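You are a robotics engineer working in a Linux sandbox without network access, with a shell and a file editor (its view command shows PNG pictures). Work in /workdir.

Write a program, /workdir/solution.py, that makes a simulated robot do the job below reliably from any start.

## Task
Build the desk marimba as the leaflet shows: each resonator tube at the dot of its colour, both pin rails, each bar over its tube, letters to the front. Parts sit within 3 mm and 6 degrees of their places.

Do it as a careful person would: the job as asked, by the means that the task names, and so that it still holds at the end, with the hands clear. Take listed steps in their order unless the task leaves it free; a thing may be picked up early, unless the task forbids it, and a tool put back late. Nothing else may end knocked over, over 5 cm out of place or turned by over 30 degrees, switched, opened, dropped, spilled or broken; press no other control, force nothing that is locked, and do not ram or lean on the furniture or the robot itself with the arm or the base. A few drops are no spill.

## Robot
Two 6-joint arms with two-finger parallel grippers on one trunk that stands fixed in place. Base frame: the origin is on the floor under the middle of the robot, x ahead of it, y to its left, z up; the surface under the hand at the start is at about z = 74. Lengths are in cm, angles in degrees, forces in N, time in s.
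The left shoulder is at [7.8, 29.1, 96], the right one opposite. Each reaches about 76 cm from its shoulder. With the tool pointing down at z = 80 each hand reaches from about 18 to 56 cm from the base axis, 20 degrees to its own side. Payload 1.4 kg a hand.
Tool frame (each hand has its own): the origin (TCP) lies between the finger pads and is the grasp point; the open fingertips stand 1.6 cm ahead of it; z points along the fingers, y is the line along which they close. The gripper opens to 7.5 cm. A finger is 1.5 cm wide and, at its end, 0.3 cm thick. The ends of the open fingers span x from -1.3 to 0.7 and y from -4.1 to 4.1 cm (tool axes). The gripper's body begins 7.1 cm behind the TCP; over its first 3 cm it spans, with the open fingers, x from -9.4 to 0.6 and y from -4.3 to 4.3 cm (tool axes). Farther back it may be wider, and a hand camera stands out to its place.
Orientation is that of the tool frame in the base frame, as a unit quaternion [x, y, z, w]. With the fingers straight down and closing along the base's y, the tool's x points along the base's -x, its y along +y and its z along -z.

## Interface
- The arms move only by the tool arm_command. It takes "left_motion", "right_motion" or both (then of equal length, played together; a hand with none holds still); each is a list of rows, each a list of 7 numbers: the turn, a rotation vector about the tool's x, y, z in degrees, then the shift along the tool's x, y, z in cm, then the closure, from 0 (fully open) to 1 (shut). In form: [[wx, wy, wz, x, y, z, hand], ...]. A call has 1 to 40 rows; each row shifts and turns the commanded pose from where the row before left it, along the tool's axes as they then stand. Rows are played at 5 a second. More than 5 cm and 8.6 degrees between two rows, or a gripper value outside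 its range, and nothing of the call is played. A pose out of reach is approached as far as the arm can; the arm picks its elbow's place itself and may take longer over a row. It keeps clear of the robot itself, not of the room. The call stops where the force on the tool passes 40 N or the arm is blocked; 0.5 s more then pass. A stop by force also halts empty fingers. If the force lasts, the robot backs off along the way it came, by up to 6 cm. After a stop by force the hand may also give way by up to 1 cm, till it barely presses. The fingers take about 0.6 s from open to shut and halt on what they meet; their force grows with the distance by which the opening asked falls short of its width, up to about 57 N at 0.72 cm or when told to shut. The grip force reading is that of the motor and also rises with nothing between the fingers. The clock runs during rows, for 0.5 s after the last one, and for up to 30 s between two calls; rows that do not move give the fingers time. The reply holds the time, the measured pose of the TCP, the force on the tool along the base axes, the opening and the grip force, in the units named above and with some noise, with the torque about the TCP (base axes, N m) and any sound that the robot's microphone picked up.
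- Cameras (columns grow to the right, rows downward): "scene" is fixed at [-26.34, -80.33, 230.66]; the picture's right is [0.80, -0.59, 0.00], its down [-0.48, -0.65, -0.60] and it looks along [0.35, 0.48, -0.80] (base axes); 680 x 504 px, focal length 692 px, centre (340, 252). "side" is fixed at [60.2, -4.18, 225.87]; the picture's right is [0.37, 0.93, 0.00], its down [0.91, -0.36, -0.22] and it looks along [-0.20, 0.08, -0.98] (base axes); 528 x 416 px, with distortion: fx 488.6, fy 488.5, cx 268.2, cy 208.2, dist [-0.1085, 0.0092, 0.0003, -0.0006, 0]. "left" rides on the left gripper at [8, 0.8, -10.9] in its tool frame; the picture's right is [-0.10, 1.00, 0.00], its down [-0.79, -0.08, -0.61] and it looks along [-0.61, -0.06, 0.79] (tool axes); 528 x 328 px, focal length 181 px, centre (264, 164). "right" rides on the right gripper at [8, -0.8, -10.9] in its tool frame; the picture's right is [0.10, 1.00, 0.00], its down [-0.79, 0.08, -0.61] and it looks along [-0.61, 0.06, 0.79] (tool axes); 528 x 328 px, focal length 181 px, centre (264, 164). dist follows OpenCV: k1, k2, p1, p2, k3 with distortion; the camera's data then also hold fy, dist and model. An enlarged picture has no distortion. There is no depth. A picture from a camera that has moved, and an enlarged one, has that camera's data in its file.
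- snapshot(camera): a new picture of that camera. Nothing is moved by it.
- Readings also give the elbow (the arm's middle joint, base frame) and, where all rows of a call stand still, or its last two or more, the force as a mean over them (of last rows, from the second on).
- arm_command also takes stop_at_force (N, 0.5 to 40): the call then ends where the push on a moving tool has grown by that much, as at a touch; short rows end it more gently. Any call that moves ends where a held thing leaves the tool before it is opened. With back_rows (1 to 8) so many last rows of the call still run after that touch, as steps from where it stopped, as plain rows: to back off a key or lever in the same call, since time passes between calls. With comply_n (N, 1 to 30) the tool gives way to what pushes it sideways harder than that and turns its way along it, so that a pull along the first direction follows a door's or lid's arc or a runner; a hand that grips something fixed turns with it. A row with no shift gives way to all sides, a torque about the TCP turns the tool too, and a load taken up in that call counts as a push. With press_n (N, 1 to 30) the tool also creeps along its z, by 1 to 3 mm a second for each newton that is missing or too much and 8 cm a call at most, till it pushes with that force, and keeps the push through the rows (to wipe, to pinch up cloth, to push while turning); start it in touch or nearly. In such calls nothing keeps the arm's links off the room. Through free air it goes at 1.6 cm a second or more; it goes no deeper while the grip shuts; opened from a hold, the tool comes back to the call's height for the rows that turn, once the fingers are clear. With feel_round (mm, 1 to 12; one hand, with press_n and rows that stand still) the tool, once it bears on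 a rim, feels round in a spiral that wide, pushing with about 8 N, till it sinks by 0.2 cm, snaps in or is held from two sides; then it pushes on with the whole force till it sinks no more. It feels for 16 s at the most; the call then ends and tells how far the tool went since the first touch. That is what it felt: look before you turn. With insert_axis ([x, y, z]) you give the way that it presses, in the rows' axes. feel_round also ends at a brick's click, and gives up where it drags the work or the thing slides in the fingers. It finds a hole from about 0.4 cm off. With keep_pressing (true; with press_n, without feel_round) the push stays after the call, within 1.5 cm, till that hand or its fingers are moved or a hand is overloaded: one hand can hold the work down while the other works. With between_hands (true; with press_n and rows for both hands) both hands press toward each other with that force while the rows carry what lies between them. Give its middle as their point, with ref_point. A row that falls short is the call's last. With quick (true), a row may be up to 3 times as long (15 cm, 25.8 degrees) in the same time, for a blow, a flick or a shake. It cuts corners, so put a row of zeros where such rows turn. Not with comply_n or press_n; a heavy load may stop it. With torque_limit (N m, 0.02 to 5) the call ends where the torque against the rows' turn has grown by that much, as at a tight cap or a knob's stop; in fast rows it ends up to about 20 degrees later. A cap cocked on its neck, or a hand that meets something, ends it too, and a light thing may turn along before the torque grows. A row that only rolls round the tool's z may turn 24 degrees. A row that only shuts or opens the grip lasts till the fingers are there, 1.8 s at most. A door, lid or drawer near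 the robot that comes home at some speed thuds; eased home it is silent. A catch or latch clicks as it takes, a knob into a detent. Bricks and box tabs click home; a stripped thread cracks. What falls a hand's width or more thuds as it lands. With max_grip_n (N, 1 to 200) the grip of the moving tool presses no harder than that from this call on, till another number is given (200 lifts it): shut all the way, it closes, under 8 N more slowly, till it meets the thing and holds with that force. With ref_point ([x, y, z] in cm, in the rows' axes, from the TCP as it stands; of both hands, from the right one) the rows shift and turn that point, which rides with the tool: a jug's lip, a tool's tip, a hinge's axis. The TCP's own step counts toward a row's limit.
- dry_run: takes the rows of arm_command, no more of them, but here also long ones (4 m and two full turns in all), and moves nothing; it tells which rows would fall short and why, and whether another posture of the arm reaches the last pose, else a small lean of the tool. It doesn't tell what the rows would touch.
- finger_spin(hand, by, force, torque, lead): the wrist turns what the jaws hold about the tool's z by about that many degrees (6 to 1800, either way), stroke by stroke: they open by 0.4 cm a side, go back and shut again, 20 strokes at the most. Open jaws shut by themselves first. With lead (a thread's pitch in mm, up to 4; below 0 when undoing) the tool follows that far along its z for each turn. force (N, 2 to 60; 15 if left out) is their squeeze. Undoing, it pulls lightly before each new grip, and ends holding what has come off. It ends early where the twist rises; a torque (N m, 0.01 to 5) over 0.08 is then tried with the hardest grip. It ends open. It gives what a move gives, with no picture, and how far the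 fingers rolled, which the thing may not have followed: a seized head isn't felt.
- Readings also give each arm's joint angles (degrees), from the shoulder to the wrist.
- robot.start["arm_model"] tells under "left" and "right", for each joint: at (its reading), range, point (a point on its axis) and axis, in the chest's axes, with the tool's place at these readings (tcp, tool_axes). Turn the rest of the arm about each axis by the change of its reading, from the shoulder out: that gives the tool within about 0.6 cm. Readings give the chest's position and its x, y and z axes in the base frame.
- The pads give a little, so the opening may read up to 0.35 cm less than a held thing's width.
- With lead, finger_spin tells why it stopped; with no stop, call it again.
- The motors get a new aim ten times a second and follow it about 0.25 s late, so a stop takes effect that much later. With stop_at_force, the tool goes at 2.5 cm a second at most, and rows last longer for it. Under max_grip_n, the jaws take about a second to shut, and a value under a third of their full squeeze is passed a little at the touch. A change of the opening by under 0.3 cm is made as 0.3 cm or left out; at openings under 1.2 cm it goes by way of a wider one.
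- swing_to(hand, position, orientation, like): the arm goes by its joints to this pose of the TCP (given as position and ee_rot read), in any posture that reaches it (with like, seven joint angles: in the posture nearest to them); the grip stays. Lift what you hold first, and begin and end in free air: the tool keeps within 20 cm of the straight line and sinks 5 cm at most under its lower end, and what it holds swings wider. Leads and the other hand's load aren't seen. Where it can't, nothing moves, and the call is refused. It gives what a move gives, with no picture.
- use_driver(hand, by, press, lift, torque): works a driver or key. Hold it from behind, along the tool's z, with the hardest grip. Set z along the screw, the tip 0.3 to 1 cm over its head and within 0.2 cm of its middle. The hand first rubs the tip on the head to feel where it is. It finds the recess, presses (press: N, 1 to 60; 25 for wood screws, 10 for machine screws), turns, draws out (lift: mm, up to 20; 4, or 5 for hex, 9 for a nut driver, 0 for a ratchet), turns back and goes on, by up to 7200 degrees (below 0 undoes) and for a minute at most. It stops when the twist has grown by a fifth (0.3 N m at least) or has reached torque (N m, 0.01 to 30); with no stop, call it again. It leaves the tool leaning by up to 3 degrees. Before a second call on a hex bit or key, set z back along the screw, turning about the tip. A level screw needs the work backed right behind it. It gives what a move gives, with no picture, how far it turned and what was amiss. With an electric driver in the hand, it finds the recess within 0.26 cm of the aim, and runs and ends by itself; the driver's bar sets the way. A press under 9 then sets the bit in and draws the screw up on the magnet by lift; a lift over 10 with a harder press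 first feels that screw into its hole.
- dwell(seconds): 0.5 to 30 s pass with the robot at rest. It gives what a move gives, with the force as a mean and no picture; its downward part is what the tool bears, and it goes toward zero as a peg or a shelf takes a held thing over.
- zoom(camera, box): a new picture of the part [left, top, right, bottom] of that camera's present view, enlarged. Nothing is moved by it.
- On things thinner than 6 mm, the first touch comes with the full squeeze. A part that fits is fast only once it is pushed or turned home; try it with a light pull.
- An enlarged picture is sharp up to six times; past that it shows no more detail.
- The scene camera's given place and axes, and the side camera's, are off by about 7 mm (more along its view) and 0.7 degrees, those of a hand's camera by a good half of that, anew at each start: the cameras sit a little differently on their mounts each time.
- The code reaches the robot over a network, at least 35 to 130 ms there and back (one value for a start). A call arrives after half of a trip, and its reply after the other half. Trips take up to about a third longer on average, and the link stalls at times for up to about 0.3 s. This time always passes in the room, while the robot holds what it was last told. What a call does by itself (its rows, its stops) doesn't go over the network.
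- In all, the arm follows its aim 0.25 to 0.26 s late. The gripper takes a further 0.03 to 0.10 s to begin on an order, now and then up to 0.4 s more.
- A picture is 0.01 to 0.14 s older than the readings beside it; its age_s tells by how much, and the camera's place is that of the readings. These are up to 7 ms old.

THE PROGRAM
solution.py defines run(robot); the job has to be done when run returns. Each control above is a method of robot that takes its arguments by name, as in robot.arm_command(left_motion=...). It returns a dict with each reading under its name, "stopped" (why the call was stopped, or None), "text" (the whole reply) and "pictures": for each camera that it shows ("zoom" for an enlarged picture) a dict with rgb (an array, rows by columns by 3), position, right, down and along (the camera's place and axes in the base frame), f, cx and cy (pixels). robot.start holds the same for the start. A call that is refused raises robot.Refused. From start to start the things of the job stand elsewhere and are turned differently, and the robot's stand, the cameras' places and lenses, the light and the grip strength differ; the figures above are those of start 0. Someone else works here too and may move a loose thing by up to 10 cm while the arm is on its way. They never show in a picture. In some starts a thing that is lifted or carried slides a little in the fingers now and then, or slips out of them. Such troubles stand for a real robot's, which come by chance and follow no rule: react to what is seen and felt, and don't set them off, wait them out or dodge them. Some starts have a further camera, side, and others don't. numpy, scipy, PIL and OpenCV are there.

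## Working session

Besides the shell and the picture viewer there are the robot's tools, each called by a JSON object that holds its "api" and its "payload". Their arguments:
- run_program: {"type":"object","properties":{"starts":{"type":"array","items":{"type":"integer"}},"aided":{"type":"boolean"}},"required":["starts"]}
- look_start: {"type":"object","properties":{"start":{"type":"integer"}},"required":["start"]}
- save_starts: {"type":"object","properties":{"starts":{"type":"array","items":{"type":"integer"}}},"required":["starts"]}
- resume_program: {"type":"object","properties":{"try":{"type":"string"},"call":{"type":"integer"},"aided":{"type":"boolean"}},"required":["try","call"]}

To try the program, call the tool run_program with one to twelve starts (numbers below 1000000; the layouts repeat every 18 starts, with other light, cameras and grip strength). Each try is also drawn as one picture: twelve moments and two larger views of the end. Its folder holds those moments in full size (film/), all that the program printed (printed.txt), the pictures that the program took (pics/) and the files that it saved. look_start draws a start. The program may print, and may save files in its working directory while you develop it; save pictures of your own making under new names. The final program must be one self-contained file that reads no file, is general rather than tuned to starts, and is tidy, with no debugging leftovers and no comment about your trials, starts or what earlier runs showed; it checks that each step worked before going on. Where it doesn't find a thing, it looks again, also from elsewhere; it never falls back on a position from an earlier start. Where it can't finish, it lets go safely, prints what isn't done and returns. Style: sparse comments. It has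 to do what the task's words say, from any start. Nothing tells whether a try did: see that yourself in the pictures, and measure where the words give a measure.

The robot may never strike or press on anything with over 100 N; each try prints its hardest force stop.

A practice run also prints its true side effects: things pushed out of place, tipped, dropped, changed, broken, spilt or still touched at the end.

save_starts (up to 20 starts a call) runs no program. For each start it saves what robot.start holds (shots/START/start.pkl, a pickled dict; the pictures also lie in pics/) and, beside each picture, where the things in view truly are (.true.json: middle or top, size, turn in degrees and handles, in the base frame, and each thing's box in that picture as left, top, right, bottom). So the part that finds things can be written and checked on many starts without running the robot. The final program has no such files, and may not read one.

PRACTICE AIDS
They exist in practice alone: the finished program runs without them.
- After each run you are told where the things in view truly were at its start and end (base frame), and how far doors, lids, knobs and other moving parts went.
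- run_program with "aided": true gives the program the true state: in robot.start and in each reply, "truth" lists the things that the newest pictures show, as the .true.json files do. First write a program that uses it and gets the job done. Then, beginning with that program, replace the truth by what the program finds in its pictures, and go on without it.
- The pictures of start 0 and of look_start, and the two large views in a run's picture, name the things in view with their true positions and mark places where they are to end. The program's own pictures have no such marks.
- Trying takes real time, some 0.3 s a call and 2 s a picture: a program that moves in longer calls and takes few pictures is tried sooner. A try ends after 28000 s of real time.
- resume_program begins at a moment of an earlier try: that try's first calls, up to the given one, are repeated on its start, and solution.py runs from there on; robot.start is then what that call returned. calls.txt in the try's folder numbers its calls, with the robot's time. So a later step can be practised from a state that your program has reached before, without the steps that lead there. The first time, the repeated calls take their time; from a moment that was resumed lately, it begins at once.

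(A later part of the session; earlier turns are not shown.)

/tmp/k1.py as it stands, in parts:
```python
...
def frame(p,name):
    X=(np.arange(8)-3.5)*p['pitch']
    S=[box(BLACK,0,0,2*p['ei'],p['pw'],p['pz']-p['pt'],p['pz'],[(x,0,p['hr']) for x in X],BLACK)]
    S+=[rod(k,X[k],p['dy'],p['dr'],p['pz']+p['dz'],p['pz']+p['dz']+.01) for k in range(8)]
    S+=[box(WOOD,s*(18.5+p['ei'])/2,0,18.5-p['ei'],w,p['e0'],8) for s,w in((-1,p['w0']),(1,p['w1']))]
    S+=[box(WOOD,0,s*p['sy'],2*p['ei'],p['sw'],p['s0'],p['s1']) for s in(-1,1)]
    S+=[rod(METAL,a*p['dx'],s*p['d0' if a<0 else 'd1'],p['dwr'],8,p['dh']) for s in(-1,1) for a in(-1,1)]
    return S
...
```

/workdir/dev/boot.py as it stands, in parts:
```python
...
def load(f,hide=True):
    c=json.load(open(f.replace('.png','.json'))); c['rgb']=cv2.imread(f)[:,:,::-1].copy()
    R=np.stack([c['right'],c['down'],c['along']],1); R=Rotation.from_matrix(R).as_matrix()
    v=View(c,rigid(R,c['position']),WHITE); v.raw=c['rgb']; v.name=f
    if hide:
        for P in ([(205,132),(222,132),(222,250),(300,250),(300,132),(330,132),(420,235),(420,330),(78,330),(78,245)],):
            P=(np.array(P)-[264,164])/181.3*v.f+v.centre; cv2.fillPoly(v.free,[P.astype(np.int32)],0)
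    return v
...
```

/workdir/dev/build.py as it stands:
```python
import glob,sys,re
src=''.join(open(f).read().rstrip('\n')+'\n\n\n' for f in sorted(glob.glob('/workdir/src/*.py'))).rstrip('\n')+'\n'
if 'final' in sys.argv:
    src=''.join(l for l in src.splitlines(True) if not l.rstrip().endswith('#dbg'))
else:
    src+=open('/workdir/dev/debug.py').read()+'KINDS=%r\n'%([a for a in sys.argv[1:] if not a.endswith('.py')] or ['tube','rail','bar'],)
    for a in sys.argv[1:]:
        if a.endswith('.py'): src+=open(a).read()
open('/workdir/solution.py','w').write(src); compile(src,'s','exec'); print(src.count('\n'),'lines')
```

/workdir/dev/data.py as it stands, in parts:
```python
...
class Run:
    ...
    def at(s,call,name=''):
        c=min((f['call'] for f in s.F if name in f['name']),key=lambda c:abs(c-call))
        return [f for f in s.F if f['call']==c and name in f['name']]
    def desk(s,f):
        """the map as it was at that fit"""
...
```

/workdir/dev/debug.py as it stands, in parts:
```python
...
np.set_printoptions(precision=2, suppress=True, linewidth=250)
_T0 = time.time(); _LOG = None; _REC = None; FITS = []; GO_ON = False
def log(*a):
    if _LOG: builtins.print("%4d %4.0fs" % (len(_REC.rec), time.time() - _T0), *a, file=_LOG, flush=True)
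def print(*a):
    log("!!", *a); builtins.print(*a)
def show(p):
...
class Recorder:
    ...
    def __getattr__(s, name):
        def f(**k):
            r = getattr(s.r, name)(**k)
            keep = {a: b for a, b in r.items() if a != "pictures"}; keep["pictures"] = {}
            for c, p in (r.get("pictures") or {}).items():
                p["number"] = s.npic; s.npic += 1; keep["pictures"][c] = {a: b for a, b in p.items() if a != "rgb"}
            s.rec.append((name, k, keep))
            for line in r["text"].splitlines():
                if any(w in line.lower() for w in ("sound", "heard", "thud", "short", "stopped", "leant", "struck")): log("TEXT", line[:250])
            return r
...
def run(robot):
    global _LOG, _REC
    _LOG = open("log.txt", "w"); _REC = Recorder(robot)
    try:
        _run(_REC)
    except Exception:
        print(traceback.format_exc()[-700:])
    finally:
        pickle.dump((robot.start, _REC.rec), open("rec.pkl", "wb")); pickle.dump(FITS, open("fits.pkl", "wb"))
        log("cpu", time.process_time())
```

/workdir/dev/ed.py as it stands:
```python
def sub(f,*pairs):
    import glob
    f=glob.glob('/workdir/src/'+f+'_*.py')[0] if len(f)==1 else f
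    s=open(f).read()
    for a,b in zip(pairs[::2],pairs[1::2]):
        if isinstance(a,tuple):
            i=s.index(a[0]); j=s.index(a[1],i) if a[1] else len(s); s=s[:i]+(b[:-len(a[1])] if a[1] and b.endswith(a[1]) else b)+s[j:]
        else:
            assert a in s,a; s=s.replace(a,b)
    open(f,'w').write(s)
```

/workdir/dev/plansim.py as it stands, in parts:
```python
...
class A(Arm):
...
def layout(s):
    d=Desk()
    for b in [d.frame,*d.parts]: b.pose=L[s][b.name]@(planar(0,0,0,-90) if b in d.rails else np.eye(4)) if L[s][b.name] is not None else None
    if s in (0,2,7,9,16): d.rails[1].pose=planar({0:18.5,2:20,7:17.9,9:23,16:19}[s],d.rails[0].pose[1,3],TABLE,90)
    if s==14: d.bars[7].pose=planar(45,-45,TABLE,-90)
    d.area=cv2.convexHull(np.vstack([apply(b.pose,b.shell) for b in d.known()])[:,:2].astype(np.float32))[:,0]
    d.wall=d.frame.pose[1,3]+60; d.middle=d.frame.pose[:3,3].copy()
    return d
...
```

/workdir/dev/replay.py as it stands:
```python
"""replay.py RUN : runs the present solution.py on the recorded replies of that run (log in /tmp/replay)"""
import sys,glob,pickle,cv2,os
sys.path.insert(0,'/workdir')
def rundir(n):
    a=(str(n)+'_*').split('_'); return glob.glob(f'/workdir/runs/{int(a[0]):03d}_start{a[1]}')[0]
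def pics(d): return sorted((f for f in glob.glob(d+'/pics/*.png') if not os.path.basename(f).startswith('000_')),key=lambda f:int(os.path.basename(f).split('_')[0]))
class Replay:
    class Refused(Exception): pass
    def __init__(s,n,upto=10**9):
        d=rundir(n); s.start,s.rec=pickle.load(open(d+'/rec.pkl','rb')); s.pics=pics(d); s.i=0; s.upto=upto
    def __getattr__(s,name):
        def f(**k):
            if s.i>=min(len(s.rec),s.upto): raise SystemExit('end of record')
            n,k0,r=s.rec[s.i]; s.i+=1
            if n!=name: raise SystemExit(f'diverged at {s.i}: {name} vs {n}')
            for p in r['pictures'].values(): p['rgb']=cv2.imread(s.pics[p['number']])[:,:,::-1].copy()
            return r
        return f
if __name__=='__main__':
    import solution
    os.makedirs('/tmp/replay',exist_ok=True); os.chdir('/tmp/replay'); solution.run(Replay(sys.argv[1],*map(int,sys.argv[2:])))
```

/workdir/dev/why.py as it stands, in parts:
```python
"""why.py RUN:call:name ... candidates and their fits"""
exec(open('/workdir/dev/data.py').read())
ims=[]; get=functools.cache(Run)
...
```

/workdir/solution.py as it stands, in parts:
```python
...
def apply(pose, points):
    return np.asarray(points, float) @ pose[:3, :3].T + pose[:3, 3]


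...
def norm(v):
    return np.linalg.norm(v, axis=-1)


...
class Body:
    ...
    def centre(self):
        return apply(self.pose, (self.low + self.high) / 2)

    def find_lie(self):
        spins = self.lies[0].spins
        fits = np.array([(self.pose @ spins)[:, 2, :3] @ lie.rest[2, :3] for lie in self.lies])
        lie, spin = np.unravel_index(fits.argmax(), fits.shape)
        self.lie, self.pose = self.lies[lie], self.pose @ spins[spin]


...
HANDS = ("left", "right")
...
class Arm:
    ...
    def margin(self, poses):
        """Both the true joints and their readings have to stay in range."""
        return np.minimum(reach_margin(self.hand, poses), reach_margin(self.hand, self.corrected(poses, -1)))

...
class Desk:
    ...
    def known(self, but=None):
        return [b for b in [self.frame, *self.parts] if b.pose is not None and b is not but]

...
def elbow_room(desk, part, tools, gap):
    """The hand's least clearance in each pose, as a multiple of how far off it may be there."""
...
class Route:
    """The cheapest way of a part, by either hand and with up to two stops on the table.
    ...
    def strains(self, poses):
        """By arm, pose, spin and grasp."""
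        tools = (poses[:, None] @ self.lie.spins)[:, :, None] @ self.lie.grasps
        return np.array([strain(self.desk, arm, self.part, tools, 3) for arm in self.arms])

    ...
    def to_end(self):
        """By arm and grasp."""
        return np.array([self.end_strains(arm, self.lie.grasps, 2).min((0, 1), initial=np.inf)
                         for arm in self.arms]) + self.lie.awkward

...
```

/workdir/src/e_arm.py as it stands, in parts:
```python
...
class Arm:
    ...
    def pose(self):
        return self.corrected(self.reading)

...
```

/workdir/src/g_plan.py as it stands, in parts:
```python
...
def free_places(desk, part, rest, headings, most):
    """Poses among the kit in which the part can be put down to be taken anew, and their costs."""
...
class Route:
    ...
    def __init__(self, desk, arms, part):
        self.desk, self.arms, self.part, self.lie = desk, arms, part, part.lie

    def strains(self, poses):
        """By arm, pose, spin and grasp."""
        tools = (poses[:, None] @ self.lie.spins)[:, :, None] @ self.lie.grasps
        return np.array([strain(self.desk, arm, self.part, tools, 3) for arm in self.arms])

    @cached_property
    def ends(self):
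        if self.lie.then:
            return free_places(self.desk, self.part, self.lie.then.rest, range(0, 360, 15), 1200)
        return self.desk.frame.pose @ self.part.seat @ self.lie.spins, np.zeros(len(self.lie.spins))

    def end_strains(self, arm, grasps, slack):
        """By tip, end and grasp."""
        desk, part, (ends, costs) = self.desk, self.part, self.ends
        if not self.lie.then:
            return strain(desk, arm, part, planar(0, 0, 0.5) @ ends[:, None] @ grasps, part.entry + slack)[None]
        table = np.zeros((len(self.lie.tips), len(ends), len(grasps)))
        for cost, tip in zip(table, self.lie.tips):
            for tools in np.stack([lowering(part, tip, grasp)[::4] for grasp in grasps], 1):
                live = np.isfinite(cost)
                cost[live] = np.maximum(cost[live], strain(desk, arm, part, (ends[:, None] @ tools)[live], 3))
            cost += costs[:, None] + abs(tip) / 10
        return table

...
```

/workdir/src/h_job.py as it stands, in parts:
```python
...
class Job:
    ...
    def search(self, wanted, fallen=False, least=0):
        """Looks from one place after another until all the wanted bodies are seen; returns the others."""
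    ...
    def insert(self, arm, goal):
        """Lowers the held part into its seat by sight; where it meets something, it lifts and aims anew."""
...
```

```bash
cd /workdir; diff <(sed -n '/def offsets/,/def inspect/p' /tmp/src_015/h_job.py) <(sed -n '/def offsets/,/def inspect/p' src/h_job.py); diff <(sed -n '/def run_up/,/def crossing/p' /tmp/src_015/d_kinematics.py) <(sed -n '/def run_up/,/def crossing/p' src/d_kinematics.py); python3 - <<'E'
import pickle
st,rec=pickle.load(open('runs/017_start1/rec.pkl','rb'))
for i in range(96,112):
    n,k,r=rec[i]
    tr=[t for t in r.get('truth') or [] if ('tube' in t['name'] and t['size'][2]==6.5) or 'frame' in t['name']]
    print(i+1,n,len(k.get('left_motion',[])),r.get('clock'),r.get('left_position'),r.get('left_ft_force'),[t['centre'] for t in tr], [x[:6] for x in k.get('left_motion',[])] if i in (100,101,102,108) else '')
E
```

```text
10,11c10,11
<             found = desk.track(views, desk.frame) or desk.detect(views, desk.frame)
<         if not found:
---
>             found = desk.track(views, desk.frame) or desk.detect(views, desk.frame) or found
>         if found.quality < 0.55:
30c30
<             if reach_margin(arm.hand, target) < -2:
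---
>             if arm.margin(target) < -2:
43c43
<                 arm.follow([within_reach(arm.hand, raised(arm.pose, 1.0 + height - aim), -2)], 1.2)
---
>                 arm.follow([arm.within_reach(raised(arm.pose, 1.0 + height - aim), -2)], 1.2)
97 snapshot 0 None None None [[47.0, 4.7, 78.9], [47.8, 14.9, 91.6]] 
98 arm_command 11 129.8 [48.03, 14.74, 89.07] [-1.8, -0.3, 0.4] [[47.0, 4.7, 78.9], [47.8, 15.1, 86.1]] 
99 arm_command 8 131.9 [48.47, 14.67, 89.23] [-0.3, 0.4, 1.7] [[47.0, 4.7, 78.9], [48.3, 15.1, 86.2]] 
100 zoom 0 None None None [[47.0, 4.7, 78.9], [48.3, 15.0, 86.2]] 
101 arm_command 6 134.0 [48.57, 14.79, 88.08] [0.7, -0.7, 0.6] [[47.0, 4.7, 78.9], [48.3, 15.1, 85.1]] [[-0.53, 0.4, 0.79, 0.08, 0.01, -0.56], [0.0, 0.0, 0.0, 0.0, 0.0, 0.0], [0.23, -0.06, -0.38, 0.04, 0.03, 0.57], [0.23, -0.06, -0.38, 0.04, 0.03, 0.57], [0.23, -0.07, -0.38, 0.04, 0.03, 0.57], [0.0, 0.0, 0.0, 0.0, 0.0, 0.0]]
102 arm_command 8 136.1 [48.61, 14.74, 87.97] [-1.3, 0.0, 0.0] [[47.0, 4.7, 78.9], [48.3, 15.0, 85.0]] [[-0.2, 0.02, 0.35, -0.05, -0.06, -0.56], [-0.2, 0.03, 0.35, -0.04, -0.06, -0.56], [-0.2, 0.02, 0.35, -0.05, -0.06, -0.56], [0.0, 0.0, 0.0, 0.0, 0.0, 0.0], [0.23, -0.06, -0.38, 0.04, 0.03, 0.57], [0.23, -0.06, -0.37, 0.04, 0.03, 0.57], [0.23, -0.07, -0.38, 0.04, 0.03, 0.57], [0.0, 0.0, 0.0, 0.0, 0.0, 0.0]]
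103 arm_command 8 138.3 [48.49, 14.62, 87.9] [-2.7, 1.5, -0.3] [[47.0, 4.7, 78.9], [48.2, 15.0, 84.9]] [[-0.29, 0.13, 0.36, -0.04, -0.06, -0.6], [-0.28, 0.13, 0.36, -0.04, -0.05, -0.6], [-0.29, 0.13, 0.36, -0.03, -0.06, -0.6], [0.0, 0.0, 0.0, 0.0, 0.0, 0.0], [0.23, -0.07, -0.38, 0.04, 0.03, 0.57], [0.23, -0.06, -0.38, 0.04, 0.03, 0.57], [0.23, -0.06, -0.38, 0.04, 0.03, 0.57], [0.0, 0.0, 0.0, 0.0, 0.0, 0.0]]
104 zoom 0 None None None [[47.0, 4.7, 78.9], [48.2, 15.0, 84.9]] 
105 arm_command 8 140.7 [48.54, 14.65, 87.95] [-0.8, 0.0, 1.1] [[47.0, 4.7, 78.9], [48.3, 15.0, 84.9]] 
106 arm_command 8 142.9 [48.66, 14.64, 88.29] [-0.3, -0.4, 0.7] [[47.0, 4.7, 78.9], [48.4, 15.0, 85.3]] 
107 arm_command 8 145.1 [48.61, 14.73, 88.0] [-1.8, -0.1, -0.4] [[47.0, 4.7, 78.9], [48.3, 15.0, 85.0]] 
108 zoom 0 None None None [[47.0, 4.7, 78.9], [48.3, 15.0, 85.0]] 
109 arm_command 3 146.5 [48.42, 14.75, 87.46] [1.0, 0.4, 13.4] [[47.0, 4.7, 78.9], [48.2, 15.1, 84.6]] [[-0.03, -0.15, -0.05, 0.12, 0.03, 0.48], [-0.03, -0.15, -0.05, 0.12, 0.04, 0.48], [0.0, 0.0, 0.0, 0.0, 0.0, 0.0]]
110 zoom 0 None None None [[47.0, 4.7, 78.9], [48.2, 15.1, 84.6]] 
111 arm_command 3 147.9 [48.74, 14.72, 88.21] [-2.4, 0.0, -0.9] [[47.0, 4.7, 78.9], [48.5, 15.0, 85.2]] 
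112 arm_command 8 150.1 [48.52, 14.77, 88.26] [-0.7, -0.6, 0.5] [[47.0, 4.7, 78.9], [48.3, 15.2, 85.3]] 
```

```bash
cd /workdir; cat dev/ov.py; python3 dev/ov.py 17_1 2 1.3 108:frame 108:orange 71:frame 71:red
```

```text
"""ov.py RUN cols scale call[:name[:view]] ... : overlays of the recorded fits -> /tmp/a.png"""
import sys,pickle,cv2,numpy as np
sys.path[:0]=['/workdir','/workdir/dev']
from replay import *; import solution as S
d=rundir(sys.argv[1]); cols=int(sys.argv[2]); sc=float(sys.argv[3]); P=pics(d); F=pickle.load(open(d+'/fits.pkl','rb')); start,rec=pickle.load(open(d+'/rec.pkl','rb'))
meta={p['number']:p for _,_,r in rec for p in r['pictures'].values()}
D=S.Desk(); SOL={S._KEY(b.solids)[1:]:b.solids for b in [D.frame,*D.parts]}
def view(n,pose,white,hidden):
    v=S.View({**meta[n],'rgb':cv2.imread(P[n])[:,:,::-1]},pose,white)
    for h in hidden: cv2.fillConvexPoly(v.free,h,0)
    return v
ims=[]
for a in sys.argv[4:]:
    a=a.split(':')+['','']; call=min((f['call'] for f in F if a[1] in f['name']),key=lambda c:abs(c-int(a[0]))); fs=[f for f in F if f['call']==call and a[1] in f['name']]
    best={}
    for f in fs:
        if f['name'] not in best or f['q']>=best[f['name']]['q']: best[f['name']]=f
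    for vi in ([int(a[2])] if a[2] else range(len(fs[0]['views']))):
        im=cv2.resize(cv2.imread(P[fs[0]['views'][vi][0]]),None,fx=sc,fy=sc,interpolation=cv2.INTER_CUBIC)
        for h in fs[0]['views'][vi][3]: cv2.polylines(im,[(h*sc).astype(np.int32)],True,(255,128,0))
        for f in best.values():
            v=view(*f['views'][vi]); ed=S.visible_edges(v,[(SOL[k[1:]],f['pose']@p) for k,p in f['bodies']],[(SOL[k[1:]],p) for k,p in f['others']]); X=ed.points
            if not len(X): continue
            off,su=S.match_edges(v,ed,3)
            for q,e,s in zip(v.project(X),off,su):
                cv2.circle(im,(int((q[0]*sc-.5)*16),int((q[1]*sc-.5)*16)),14,(0,255,0) if s>.12 and abs(e)<1.2 else (0,255,255) if s>.12 else (0,0,255),-1,cv2.LINE_AA,4)
        cv2.putText(im,f"{call} "+' '.join(f"{f['name']} {f['q']:.2f}" for f in best.values()),(3,12),0,.4,(255,255,0)); ims.append(im)
while len(ims)%cols: ims.append(ims[0]*0)
cv2.imwrite('/tmp/a.png',np.vstack([np.hstack(ims[i:i+cols]) for i in range(0,len(ims),cols)]))
```

View /tmp/a.png

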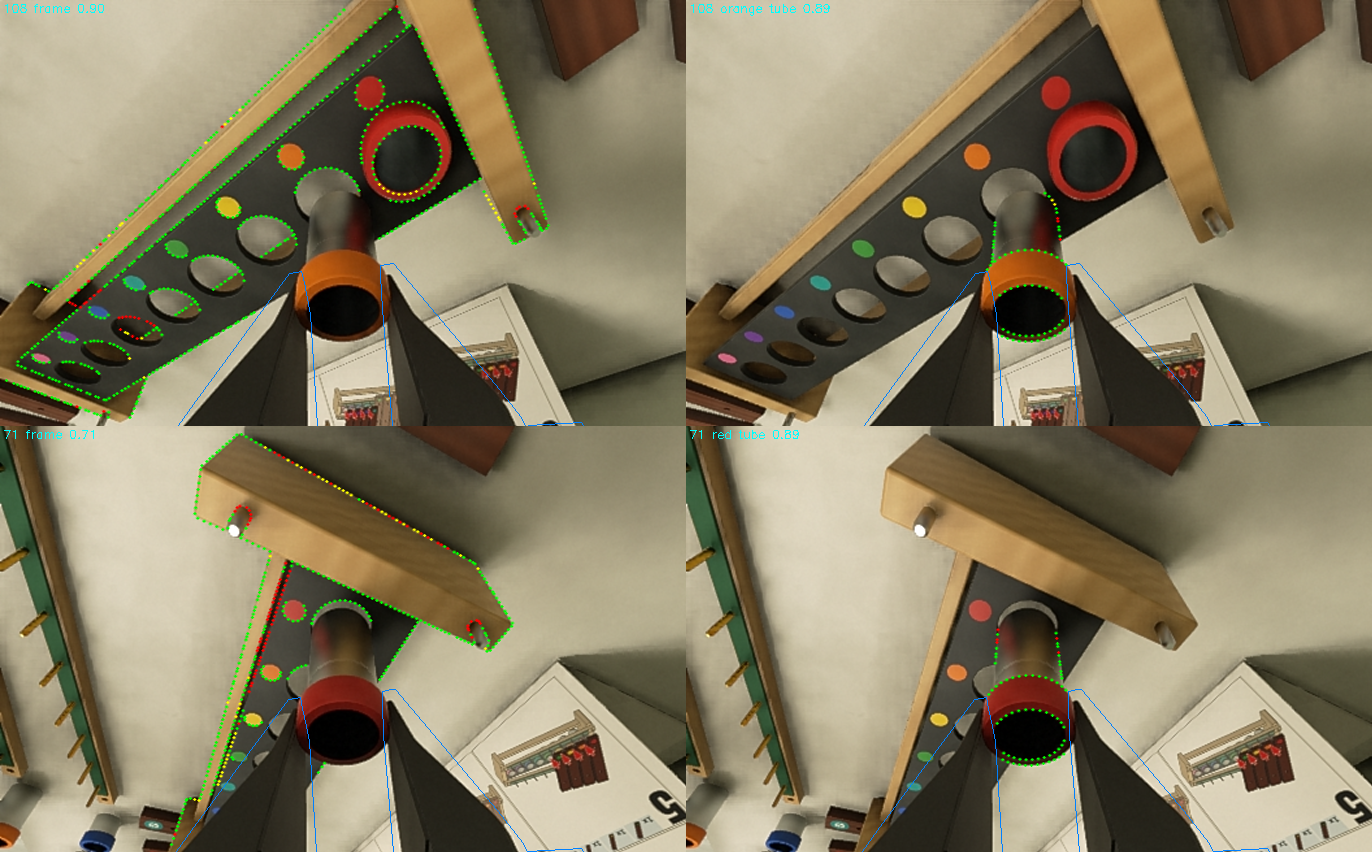

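```bash
cd /workdir; python3 - <<'E'
import sys; sys.path.insert(0,'/workdir/dev')
from ed import sub
sub('g',('''    @cached_property
    def ends(self):''','    def end_strains'),'''    @cached_property
    def places_to_right(self):
        return free_places(self.desk, self.part, self.lie.then.rest, range(0, 360, 15), 1200)

    @property
    def ends(self):
        if self.lie.then:
            return self.places_to_right
        return self.desk.frame.pose @ self.part.seat @ self.lie.spins, np.zeros(len(self.lie.spins))

''')
sub('/workdir/dev/debug.py','''        def f(**k):
''','''        def f(**k):
            if len(s.rec) > MAX_CALLS: raise KeyboardInterrupt
''','GO_ON = False','GO_ON = False; MAX_CALLS = 1400','''    except Exception:
        print(traceback.format_exc()[-700:])''','''    except KeyboardInterrupt:
        print("CUT")
    except Exception:
        print(traceback.format_exc()[-700:])''','''    log("!!", *a); builtins.print(*a)''','''    log("!!", *a); builtins.print(*(str(x)[:90] if 'Traceback' not in str(x) and 'File' not in str(x) else x for x in a))''')
E
cat > dev/drops.py <<'E'
import sys,pickle,re,glob,numpy as np
COL=("red","orange","yellow","green","teal","blue","purple","pink"); H=(7.35,6.5,5.7,5.3,4.6,4.0,3.5,3.3)
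def same(name,t):
    a,b=name.split()
    if b=='rail': return 'rail' in t['name']
    k=COL.index(a); s=sorted(t['size'])
    if b=='tube': return 'tube' in t['name'] and abs(sum(s)-7.2-H[k])<.08
    return 'bar' in t['name'] and abs(s[2]-20.5+.7*k)<.2
if __name__=='__main__':
  for d in sorted(glob.glob(f'/workdir/runs/{int(sys.argv[1]):03d}_start*')):
    st,rec=pickle.load(open(d+'/rec.pkl','rb')); L=open(d+'/log.txt').read().splitlines()
    for j,l in enumerate(L):
        m=re.search(r'the (\w+ \w+) slipped out',l)
        if not m: continue
        c=int(l.split()[0]); name=m[1]; out=[]
        for i in range(c,min(c+14,len(rec))):
            out=[(t['centre'],t['yaw'],t['tilt']) for t in rec[i][2].get('truth') or [] if same(name,t)]
            if out and i>c+1: break
        after=[]
        for l2 in L[j+1:]:
            if re.search(' plan |!!|=====',l2): after.append(re.sub(r'^ *(\d+) +\d+s',r'\1',l2).replace(name,'').replace('  ',' ').split('(')[0][:45])
            if '=====' in l2 or len(after)>int(sys.argv[2]): break
        print(d.split('/')[-1][-2:],c,name,'DROP' if any('DROP' in x for x in L[j-4:j]) else 'real',out,'|'.join(after))
E
python3 dev/drops.py 17 5
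```

```text
t0 544 green tube DROP [([32.0, -28.0, 76.6], -95.0, 0)] 556 plan 2 right |559 plan 0 right |587 ===== seated
t0 599 teal tube DROP [([32.9, 28.2, 75.7], 179.0, 85)] 614 plan 1 left |637 plan 0 left |664 ===== seated
t0 1100 pink tube real [([23.7, 17.8, 75.6], -18.0, 0)] 1107 plan 0 left |1164 !! : the does not go in|1179 plan 0 left |1252 !! : the does not go in|1267 plan 0 left |1306 !! : the has shifted in the fingers
t0 1509 rear rail DROP [] 1520 plan 0 left |1630 !! : the does not go in|1645 plan 0 left |1727 !! : the does not go in|1742 plan 0 left |1776 ===== seated
t0 3023 teal bar DROP [([48.0, -19.2, 74.7], -66.0, 0)] 3041 plan 0 right |3059 plan 0 left |3114 !! : the does not go in|3129 plan 0 left |3186 !! : the does not go in|3201 plan 0 left 
t0 3384 blue bar DROP [([42.7, 54.5, 74.7], -54.0, 0)] 3391 plan 0 left |3409 plan 0 left |3432 ===== seated
t1 357 blue tube DROP [([39.7, -17.2, 77.5], -56.0, 180)] 371 plan 2 right |388 !! : the right arm was stopped: stopped i|394 plan 1 left |418 plan 1 left |441 plan 1 left |443 !! : no way to take the to its place
t1 455 purple tube DROP [([35.2, 25.4, 75.7], -103.0, 0)] 471 plan 0 left |536 !! : the does not go in|551 plan 0 right |576 ===== seated
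t1 811 front rail DROP [] 822 plan 0 left |923 ===== seated
t1 1333 orange bar DROP [([47.0, 33.7, 74.7], -89.0, 0)] 1348 plan 0 left |1426 !! : the does not go in|1442 plan 0 left |1466 ===== seated
t1 1478 yellow bar DROP [([48.1, 41.5, 74.7], -89.0, 0)] 1493 plan 0 left |1517 ===== seated
12 64 red tube DROP [([26.7, 38.6, 75.7], 150.0, 87)] 86 !! : no way to take the to its place|86 ===== FAILED
12 166 green tube DROP [([37.0, -28.7, 76.5], -2.0, 62)] 189 plan 1 right |214 plan 0 left |234 plan 0 left |261 ===== seated
12 1097 front rail DROP [] 1108 plan 0 left |1201 !! : the does not go in|1217 plan 0 right |1324 !! : the does not go in|1334 ===== FAILED
12 1453 orange bar DROP [([45.7, 23.6, 76.2], -98.0, 0)] 1475 plan 0 left |1481 plan 0 left |1520 plan 0 left |1558 plan 0 left |1594 plan 0 left |1630 plan 0 left 
12 3507 pink bar real [] 3514 plan 0 right |3529 !! : the frame is not where it was|3544 plan 0 right |3559 !! : the frame is not where it was|3575 plan 0 right |3590 !! : the frame is not where it was
12 3617 pink bar real [] 3619 ===== FAILED
t3 63 red tube DROP [([25.1, 59.9, 75.7], -37.0, 87)] 86 plan 1 left |104 plan 1 left |128 !! While looking round: the left arm fell|130 !! : the left arm fell short|130 ===== FAILED
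t3 357 blue tube DROP [([27.8, -19.2, 75.7], 98.0, 83)] 368 plan 1 right |392 plan 0 left |413 plan 0 left |441 ===== seated
t3 1318 front rail DROP [] 1341 plan 0 left |1345 !! : the is not where it was|1350 plan 0 left |1354 !! : the is not where it was|1359 plan 0 left |1363 !! : the is not where it was
t3 2458 teal bar DROP [([32.1, 6.9, 77.5], 59.0, 53)] 2485 plan 1 left |2491 !! : the is not where it was|2497 plan 1 left |2503 !! : the is not where it was|2509 plan 1 left |2513 !! : the is not where it was
t3 2534 blue bar DROP [([56.4, 42.2, 75.7], 91.0, 90)] 2553 !! : no way to take the to its place|2553 ===== FAILED
t4 293 teal tube DROP [([32.1, 61.8, 76.3], -14.0, 180)] 343 !! : no way to take the to its place|343 ===== FAILED
t4 419 pink tube DROP [([31.2, -17.5, 75.7], -72.0, 80)] 437 plan 1 right |455 plan 1 right |479 plan 0 right |504 ===== seated
t4 914 yellow bar DROP [([45.1, 23.7, 84.4], -108.0, 14)] 925 plan 0 left |977 !! : the does not go in|992 plan 0 left |1052 !! : the has shifted in the fingers|1067 plan 0 left |1126 !! : the has shifted in the fingers
t4 1816 teal bar DROP [([46.1, -14.8, 74.7], -88.0, 0)] 1823 plan 0 right |1887 !! : the has shifted in the fingers|1893 !! While letting go: the right arm was s|1908 plan 0 right |1927 plan 0 right |1975 plan 0 left 
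t6 1308 teal tube DROP [([27.2, 48.9, 75.7], -22.0, 85)] 1366 plan 1 left |1389 plan 1 right |1414 plan 0 left |1495 !! : the does not go in|1510 plan 0 left |1599 !! : the has shifted in the fingers
t6 1865 front rail DROP [] 1876 plan 0 right |1909 ===== seated
t6 2424 yellow bar DROP [([40.9, 41.8, 74.7], -97.0, 0)] 2439 plan 0 left |2504 !! : the does not go in|2519 plan 0 left |2587 !! : the has shifted in the fingers|2593 !! While letting go: the left arm was st|2608 plan 0 left 
t6 3751 purple bar DROP [([42.0, 12.2, 87.2], -107.0, 6)] 3768 plan 0 left |3773 !! : the is not where it was|3778 plan 0 left |3812 plan 0 right |3883 !! : the does not go in|3898 plan 0 right 
t7 63 red tube DROP [([26.3, 39.7, 75.7], -53.0, 87)] 78 plan 1 left |97 plan 1 right |123 plan 0 right |165 ===== seated
t7 285 teal tube DROP [([34.2, 54.4, 75.7], 140.0, 85)] 296 !! : no way to take the to its place|296 ===== FAILED
t7 1330 front rail DROP [] 1342 plan 0 left |1442 !! : the does not go in|1458 plan 0 right |1543 !! : the does not go in|1550 !! While letting go: the right arm was s|1556 plan 0 right 
t7 2691 yellow bar DROP [([39.2, 36.0, 74.7], -88.0, 0)] 2698 !! : no way to take the to its place|2698 ===== FAILED
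t7 3975 purple bar DROP [([38.9, 23.8, 74.7], -91.0, 0)] 4000 plan 0 left |4036 plan 0 right |4094 !! : the has shifted in the fingers|4116 plan 0 left |4165 !! : the has shifted in the fingers|4180 plan 0 left 
t8 63 red tube DROP [([50.2, 40.6, 77.0], 102.0, 90)] 74 plan 1 left |92 plan 1 right |116 plan 0 left |153 ===== seated
t8 404 blue tube DROP [([27.3, -10.5, 75.7], -139.0, 83)] 415 plan 1 right |430 !! : the slipped out|437 plan 2 left |468 plan 1 left |470 plan 1 left |489 plan 1 left 
t8 430 blue tube real [([32.1, -17.7, 76.0], 155.0, 180)] 437 plan 2 left |468 plan 1 left |470 plan 1 left |489 plan 1 left |493 !! : the is not where it was|499 plan 1 left 
t8 1350 rear rail real [] 1352 ===== FAILED
t8 1388 front rail DROP [] 1399 plan 0 left |1479 !! : the does not go in|1494 plan 0 left |1533 ===== seated
t8 2708 yellow bar DROP [([46.8, 51.6, 74.7], -87.0, 0)] 2723 plan 1 left |2727 !! : the is not where it was|2732 plan 1 left |2756 plan 0 left |2792 plan 0 left |2852 plan 0 left 
t8 3631 teal bar DROP [([47.7, -8.2, 74.7], -98.0, 0)] 3646 !! : no way to take the to its place|3646 ===== FAILED
```

```bash
cd /workdir; grep -n "front rail is not where" runs/017_start8/log.txt runs/017_start12/log.txt | cut -c1-70; dev/lg 17_8 1352 1392 210 | grep -v "travel right" | head -50
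```

```text
runs/017_start8/log.txt:1165:1359 2033s !! front rail: the front rail 
runs/017_start8/log.txt:1175:1369 2102s !! front rail: the front rail 
runs/017_start12/log.txt:894:1066 1734s !! front rail: the front rail 
runs/017_start12/log.txt:909:1077 1797s !! front rail: the front rail 
1352 ===== rear rail FAILED
1352 ===== front rail
1352 plan front rail 0 left (22.4 14.9 77.9 y2 t-0 r0) total 1.0 here .5 end .4
1354 travel left (22.4 14.9 88.7 y2 t-0 r0) off [-.19 .04 .07] [-36. 4. 123. 56. -. -37.]
1355 observe left level [.14 -.5 .07] | front rail .91/371 [-.03 -.08 -.01] | rear rail .73/165 [.18 2.1 .09]
1355 pick 4.0 off [.14 .4 -9.12] [-.15 -1.22 -.57] change [.03 .44 .] [. . -.35]
1357 missed front rail
1357 missed rear rail
1357 observe left level [. . .]
1359 missed front rail
1359 missed rear rail
1359 observe left level [. . .]
1359 !! front rail: the front rail is not where it was
1360 travel left (22.5 15.2 88.7 y3 t0 r-0) off [.08 -.02 -.34] [-35. 3. 125. 54. . -37.]
1361 travel left (30.0 22.0 94.0 y-80 t10 r0) off [.14 .1 .12] [-21. -. 113. 65. -8. 58.]
1365 observe left level [.12 .42 .09] | frame .83/1208 [-.1 -.24 -.09] | rear rail .79/1325 [.41 -.3 .16] | front rail .82/755 [-. -.24 .03]
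1365 plan front rail 0 left (31.8 22.5 77.9 y3 t10 r0) total 2.0 here 1.7 end .3
1366 travel left (31.8 22.5 88.8 y3 t10 r0) off [-.33 -.2 -.04] [-15. 6. 120. 48. 2. -17.]
1367 missed front rail
1367 observe left level [.17 .25 .04] | frame .73/311 [.25 -.16 .02] | rear rail .92/331 [.19 .08 .06] | purple bar .82/48 [-.26 -1.8 -.33] | orange bar .95/39 [-1.08 -.75 -.18]
1369 missed front rail
1369 observe left level [-.23 .08 .04] | frame .77/836 [.36 -.4 .01] | rear rail .91/729 [.32 .16 .08] | purple bar .94/147 [.23 -.69 -.26] | orange bar .97/102 [-.46 -.37 -.22]
1369 !! front rail: the front rail is not where it was
1370 travel left (31.5 22.3 88.9 y2 t10 r-1) off [.03 -.01 -.14] [-15. 6. 120. 48. 2. -18.]
1371 travel left (30.0 22.0 94.0 y-80 t10 r0) off [.33 .11 -.04] [-21. . 113. 65. -8. 57.]
1374 observe left level [-.11 .04 -.] | frame .81/1230 [-.16 -.06 -.05] | rear rail .79/826 [.64 -.1 .23] | front rail .82/511 [.24 -2.21 .06]
1374 plan front rail 0 left (22.2 23.1 77.9 y2 t-0 r0) total 4.9 here 4.5 end .4
1375 travel left (22.2 23.1 88.7 y2 t-0 r0) off [-.34 -.03 .21] [-19. -6. 132. 57. -. -19.]
1376 missed rear rail
1376 observe left level [.28 .31 .14] | front rail .92/342 [.05 .1 .01]
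1376 pick 4.0 off [.67 -7.89 -9.19] [-.81 -.29 -2.01] change [-.07 -7.92 .] [. . -.41]
1376 plan front rail 0 left (22.5 15.1 77.9 y2 t-0 r0) total 4.9 here 4.5 end .4
1377 travel left (22.5 15.1 88.7 y2 t-0 r0) off [.07 .15 -.11] [-35. 3. 124. 56. . -38.]
1378 missed rear rail
1378 observe left level [-.26 -.04 -.03] | front rail .90/367 [-.02 -.01 -.]
1378 pick 4.0 off [-.11 .08 -9.04] [.32 .15 .7] change [.03 .23 .] [. . .39]
1380 missed rear rail
1380 observe left level [-.1 .01 .01] | front rail .95/506 [-. . .]
1380 pick 1.7 off [-.11 -.03 -2.3] [.36 .36 .61] change [.07 .25 .] [. . .29]
1382 observe left level [-.03 .59 .07] | front rail .97/612 [.01 -.02 -.01] | rear rail .98/364 [-.01 .08 .01]
1382 pick 1.7 off [-.21 -.07 .07] [.39 .73 .1] change [.08 .26 .] [. . .23]
1383 at [-. .04 .04] [.3 -.3 .2]
1384 gap 4.4 [-1.3 -1.1 1.4]
1387 grip .93/836 [.16 -.01 .01] [.01 -.05 -.06]
1387 destination direct -1.6 best .3
1387 !! DROP front rail 9 16
1388 TEXT heard: thud
1388 !! front rail: the front rail slipped out
1390 travel left (42.6 16.8 91.3 y-5 t0 r-0) off [. . .] [-18. 40. 66. 76. -. -13.]
1391 travel left (40.5 17.0 99.0 y-8 t16 r0) off [-.27 -.04 -.3] [-21. 19. 81. 68. 3. -13.]
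```

```bash
cd /workdir; python3 - <<'E'
import sys; sys.path.insert(0,'/workdir/dev')
from ed import sub
sub('f','twin.pose[:3, 3])[::2])','twin.pose[:3, 3])[1:])')
E
dev/lg 17_8 2708 2734 230 | grep -v "travel right"; dev/lg 17_7 2691 2698 230;  dev/lg 17_8 3640 3646 230; python3 dev/ov.py 17_8 2 1.2 2723:"yellow bar":0 2732:"yellow bar":0 3646:"teal bar":0
```

```text
2708 !! yellow bar: the yellow bar slipped out
2710 travel left (48.0 21.9 91.6 y-8 t9 r6) off [.05 .01 .] [-13. 42. 63. 70. 6. -4.]
2711 travel left (40.7 16.8 99.0 y-8 t16 r0) off [.19 .12 -.24] [-21. 19. 80. 67. 5. -13.]
2715 sits yellow bar .07/279 -1 [.01 -. .1] [.01 -. .07]
2716 travel left (40.0 14.0 97.0 y-20 t12 r0) off [.01 -.1 .15] [-25. 24. 77. 69. 1. -6.]
2719 missed yellow bar
2719 observe left level [.28 .17 .08] | frame .76/2144 [-.18 .2 -.07] | orange bar .93/74 [-.37 4.61 9.21] | red bar .91/205 [.4 6.98 8.63] | rear rail .86/503 [.84 -.38 .51] | teal bar .91/94 [.53 -1.43 -.2]
2720 travel left (48.0 30.0 94.0 y-15 t15 r0) off [-.22 -.09 -.2] [-. 33. 72. 65. -4. 15.]
2723 observe left level [.11 .24 .01] | orange bar .90/422 [.95 7.29 8.95] | red bar .93/453 [-1.03 7.2 9.] | frame .69/1590 [.1 .02 .02] | purple bar .85/152 [2.67 -1.2 -.62] | yellow bar .64/265 [-.96 -9.51 10.75]
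2723 plan yellow bar 1 left (41.6 27.0 86.4 y-8 t24 r-0) total 19.7 here 8.1 end 11.7
2724 travel left (41.6 27.0 94.4 y-8 t24 r-0) off [-.07 -.12 -.27] [-4. 9. 105. 45. -3. 4.]
2725 missed yellow bar
2725 observe left level [.17 -.17 .17] | orange bar .97/32 [.93 7.49 8.83] | red bar .89/78 [.32 6.93 8.9] | frame .72/661 [.09 . .02] | purple bar .90/44 [-.12 .06 -.36]
2727 missed yellow bar
2727 observe left level [.02 .52 -.02] | orange bar .93/74 [1.15 7.41 8.9] | red bar .90/204 [.68 7.1 8.9] | frame .76/1606 [.13 .02 .02] | purple bar .90/111 [-.65 -.2 -.3]
2727 !! yellow bar: the yellow bar is not where it was
2728 travel left (41.5 26.9 94.0 y-9 t24 r-1) off [.12 . -.03] [-4. 9. 105. 45. -3. 4.]
2729 travel left (48.0 30.0 94.0 y-15 t15 r0) off [.47 .12 .31] [. 32. 72. 63. -3. 14.]
2732 missed orange bar
2732 observe left level [.16 .21 -.01] | red bar .87/296 [.6 7.04 8.96] | frame .63/2031 [.09 -. .02] | purple bar .78/145 [3.05 -.48 -.56] | yellow bar .91/132 [-.81 -9.29 10.76]
2732 plan yellow bar 1 left (56.7 24.9 83.9 y-8 t18 r-0) total 25.9 here 4.7 end inf
2733 travel left (56.2 25.0 91.9 y-8 t18 r-0) off [-.19 -.11 -.03] [-5. 55. 39. 72. -3. 3.]
2734 missed orange bar
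2734 observe left level [.66 -.88 .17] | yellow bar 1.00/31 [-.23 -10.51 10.65] | frame .89/303 [.05 -.41 .] | red bar .94/73 [.94 8.72 8.8]
2734 pick 4.0 off [.35 -.16 -6.36] [-1.4 .36 -1.86] change [.36 -.26 .15] [.31 1.15 -1.02]
2691 !! yellow bar: the yellow bar slipped out
2693 travel left (36.0 42.2 90.3 y-30 t9 r-1) off [.01 . -.] [20. 14. 107. 53. -8. 50.]
2694 travel left (26.0 38.0 98.0 y-0 t-0 r0) off [.19 .13 .05] [19. -4. 109. 74. -1. 20.]
2698 missed teal tube
2698 observe left level [.38 .55 .38] | rear rail .91/920 [.33 -.18 .12] | frame .74/932 [-.11 -.06 -.04] | red bar .74/138 [-1.65 7.29 8.83] | blue bar 1.00/58 [-.45 -.6 -.27] | yellow bar 1.00/236 [-.39 -1.04 -.38]
2698 !! yellow bar: no way to take the yellow bar to its place
2698 ===== yellow bar FAILED
2698 ===== green bar
2698 plan green bar 0 right (36.2 -43.9 76.0 y-12 t10 r0) total .8 here .3 end .4
3642 missed frame
3642 missed orange bar
3642 missed red bar
3642 missed teal bar
3642 observe left level [.58 .09 .41] | yellow bar .94/167 [.58 7.29 8.28] | rear rail .80/548 [.64 -.13 .37]
3643 travel left (26.0 12.0 98.0 y-0 t-0 r0) off [.02 .18 -.03] [-37. 9. 95. 79. . -35.]
3646 observe left level [-.62 .33 -.22] | frame .75/975 [-.36 -.03 .05] | rear rail .94/898 [.25 .12 -.02] | red bar .82/75 [5.02 8.55 7.15] | teal bar .63/281 [.18 .72 .82]
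3646 !! teal bar: no way to take the teal bar to its place
3646 ===== teal bar FAILED
3646 ===== blue bar
3646 plan blue bar 0 left (47.9 59.2 76.0 y-13 t20 r0) total 1.3 here .7 end .6
```

View /tmp/a.png

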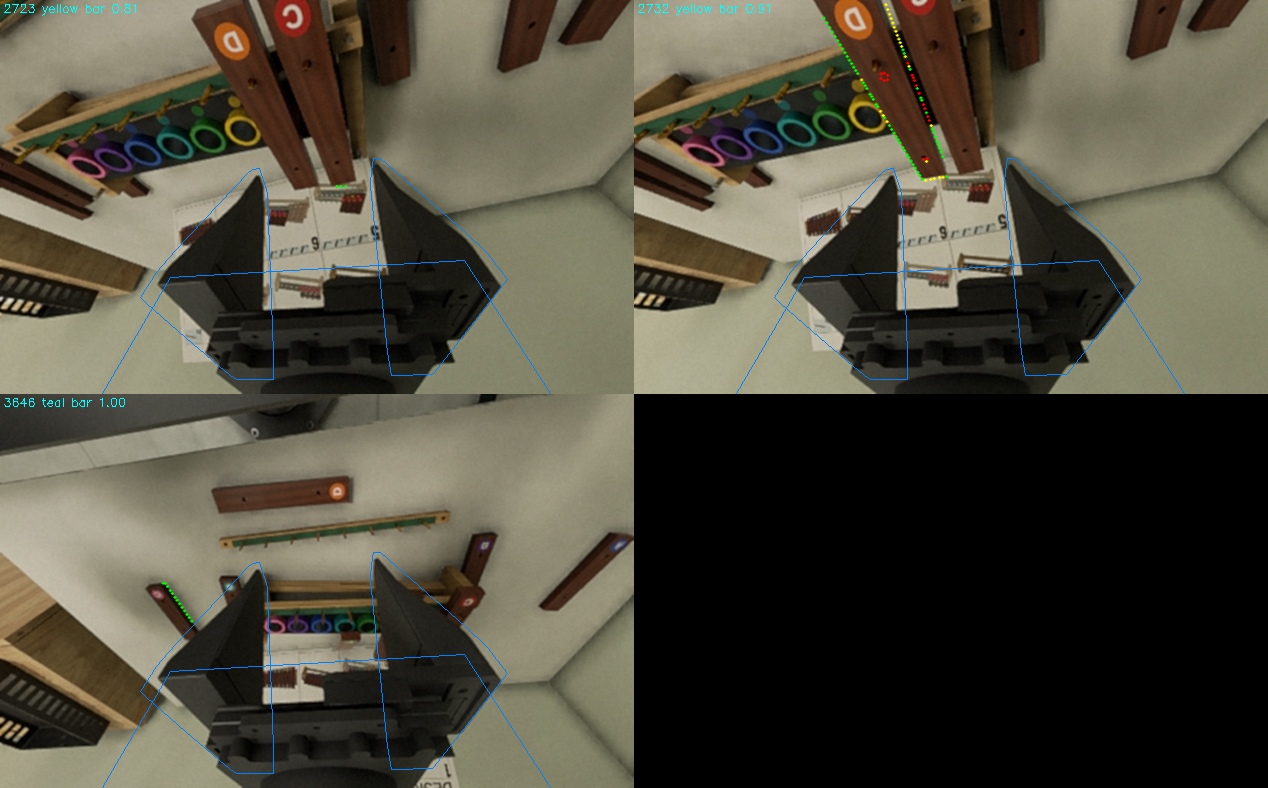

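```bash
cd /workdir; python3 dev/build.py; cat > dev/noway.py <<'E'
import sys; sys.path.insert(0,'/workdir/dev')
exec(open('/workdir/dev/data.py').read())
import plansim as P
from solution import *
import builtins; print=builtins.print
def load(a):
    run,call,name=a.split(':'); R=Run(run); fs=R.at(int(call),name); f=max(fs,key=lambda f:f['q']*f['n']**.15); D,p=R.desk(f)
    L=P.layout(int(run.split('_')[1])%18); D.area,D.wall=L.area,L.wall; p.find_lie(); return D,p,f
if __name__=='__main__':
  for a in sys.argv[1:]:
    D,p,f=load(a); arms=[P.A(h) for h in HANDS]; r=Route(D,arms,p)
    print(a,'q%.2f'%f['q'],'lie',p.lies.index(p.lie),'centre',p.centre,'axis',p.pose[:3,2],'wall',D.wall)
    print('   near',[(b.name,b.centre.round(0)) for b in D.known(p) if norm(apply(b.pose,b.shell)-p.centre).min()<8])
    tools=((p.pose@p.lie.spins)[:,None]@p.lie.grasps).reshape(-1,4,4)
    m=np.max([a.margin(tools) for a in arms],0); e=elbow_room(D,p,tools,p.width+.2)
    print('   here %.1f to_end %.1f'%(r.strains(p.pose[None]).min(),r.to_end.min()),'reachable',(m>0).sum(),'room',np.sort(e[m>0])[-4:])
E
python3 dev/noway.py "17_1:443:blue tube" "17_12:86:red tube" "17_4:343:teal tube" "17_7:296:teal tube" "17_7:2698:yellow bar"; grep -h "no way" runs/017_start{0,3,6}/log.txt | cut -c1-60
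```

```text
1638 lines
17_1:443:blue tube q0.96 lie 1 centre [35.37  9.72 74.33] axis [0.98 0.09 0.16] wall 64.7
   near [('frame', array([47.,  5., 79.])), ('front rail', array([31.,  3., 76.]))]
   here inf to_end 2.4 reachable 12 room [-4.62 -3.63 -2.42 -2.32]
17_12:86:red tube q0.82 lie 1 centre [27.36 40.79 74.92] axis [0.58 0.82 0.02] wall 59.3
   near [('teal tube', array([33., 42., 76.])), ('purple tube', array([27., 31., 75.])), ('yellow bar', array([43., 36., 75.]))]
   here inf to_end 1.8 reachable 11 room [0. 0. 0. 0.]
17_4:343:teal tube q0.83 lie 2 centre [31.74 62.48 75.87] axis [ 0.02  0.08 -1.  ] wall 69.0
   near [('blue bar', array([40., 56., 75.]))]
   here 21.0 to_end 4.6 reachable 167 room [-0.22  0.17  0.18  0.23]
17_7:296:teal tube q0.97 lie 1 centre [34.11 54.17 75.71] axis [-0.6  -0.8   0.09] wall 61.0
   near [('blue bar', array([42., 47., 75.]))]
   here inf to_end 2.2 reachable 9 room [0. 0. 0. 0.]
17_7:2698:yellow bar q1.00 lie 0 centre [39.62 36.24 74.61] axis [-0.01  0.    1.  ] wall 61.0
   near []
   here 0.3 to_end inf reachable 102 room [2.35 2.35 2.35 2.35]
 199  298s !! red tube: no way to take the red tube to its p
1912 2913s !! orange bar: no way to take the orange bar to i
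2446 3939s !! green bar: no way to take the green bar to its
2553 4278s !! blue bar: no way to take the blue bar to its p
3088 5256s !! pink bar: no way to take the pink bar to its p
1736 2724s !! purple tube: no way to take the purple tube to
4471 11787s !! pink bar: no way to take the pink bar to its 
```

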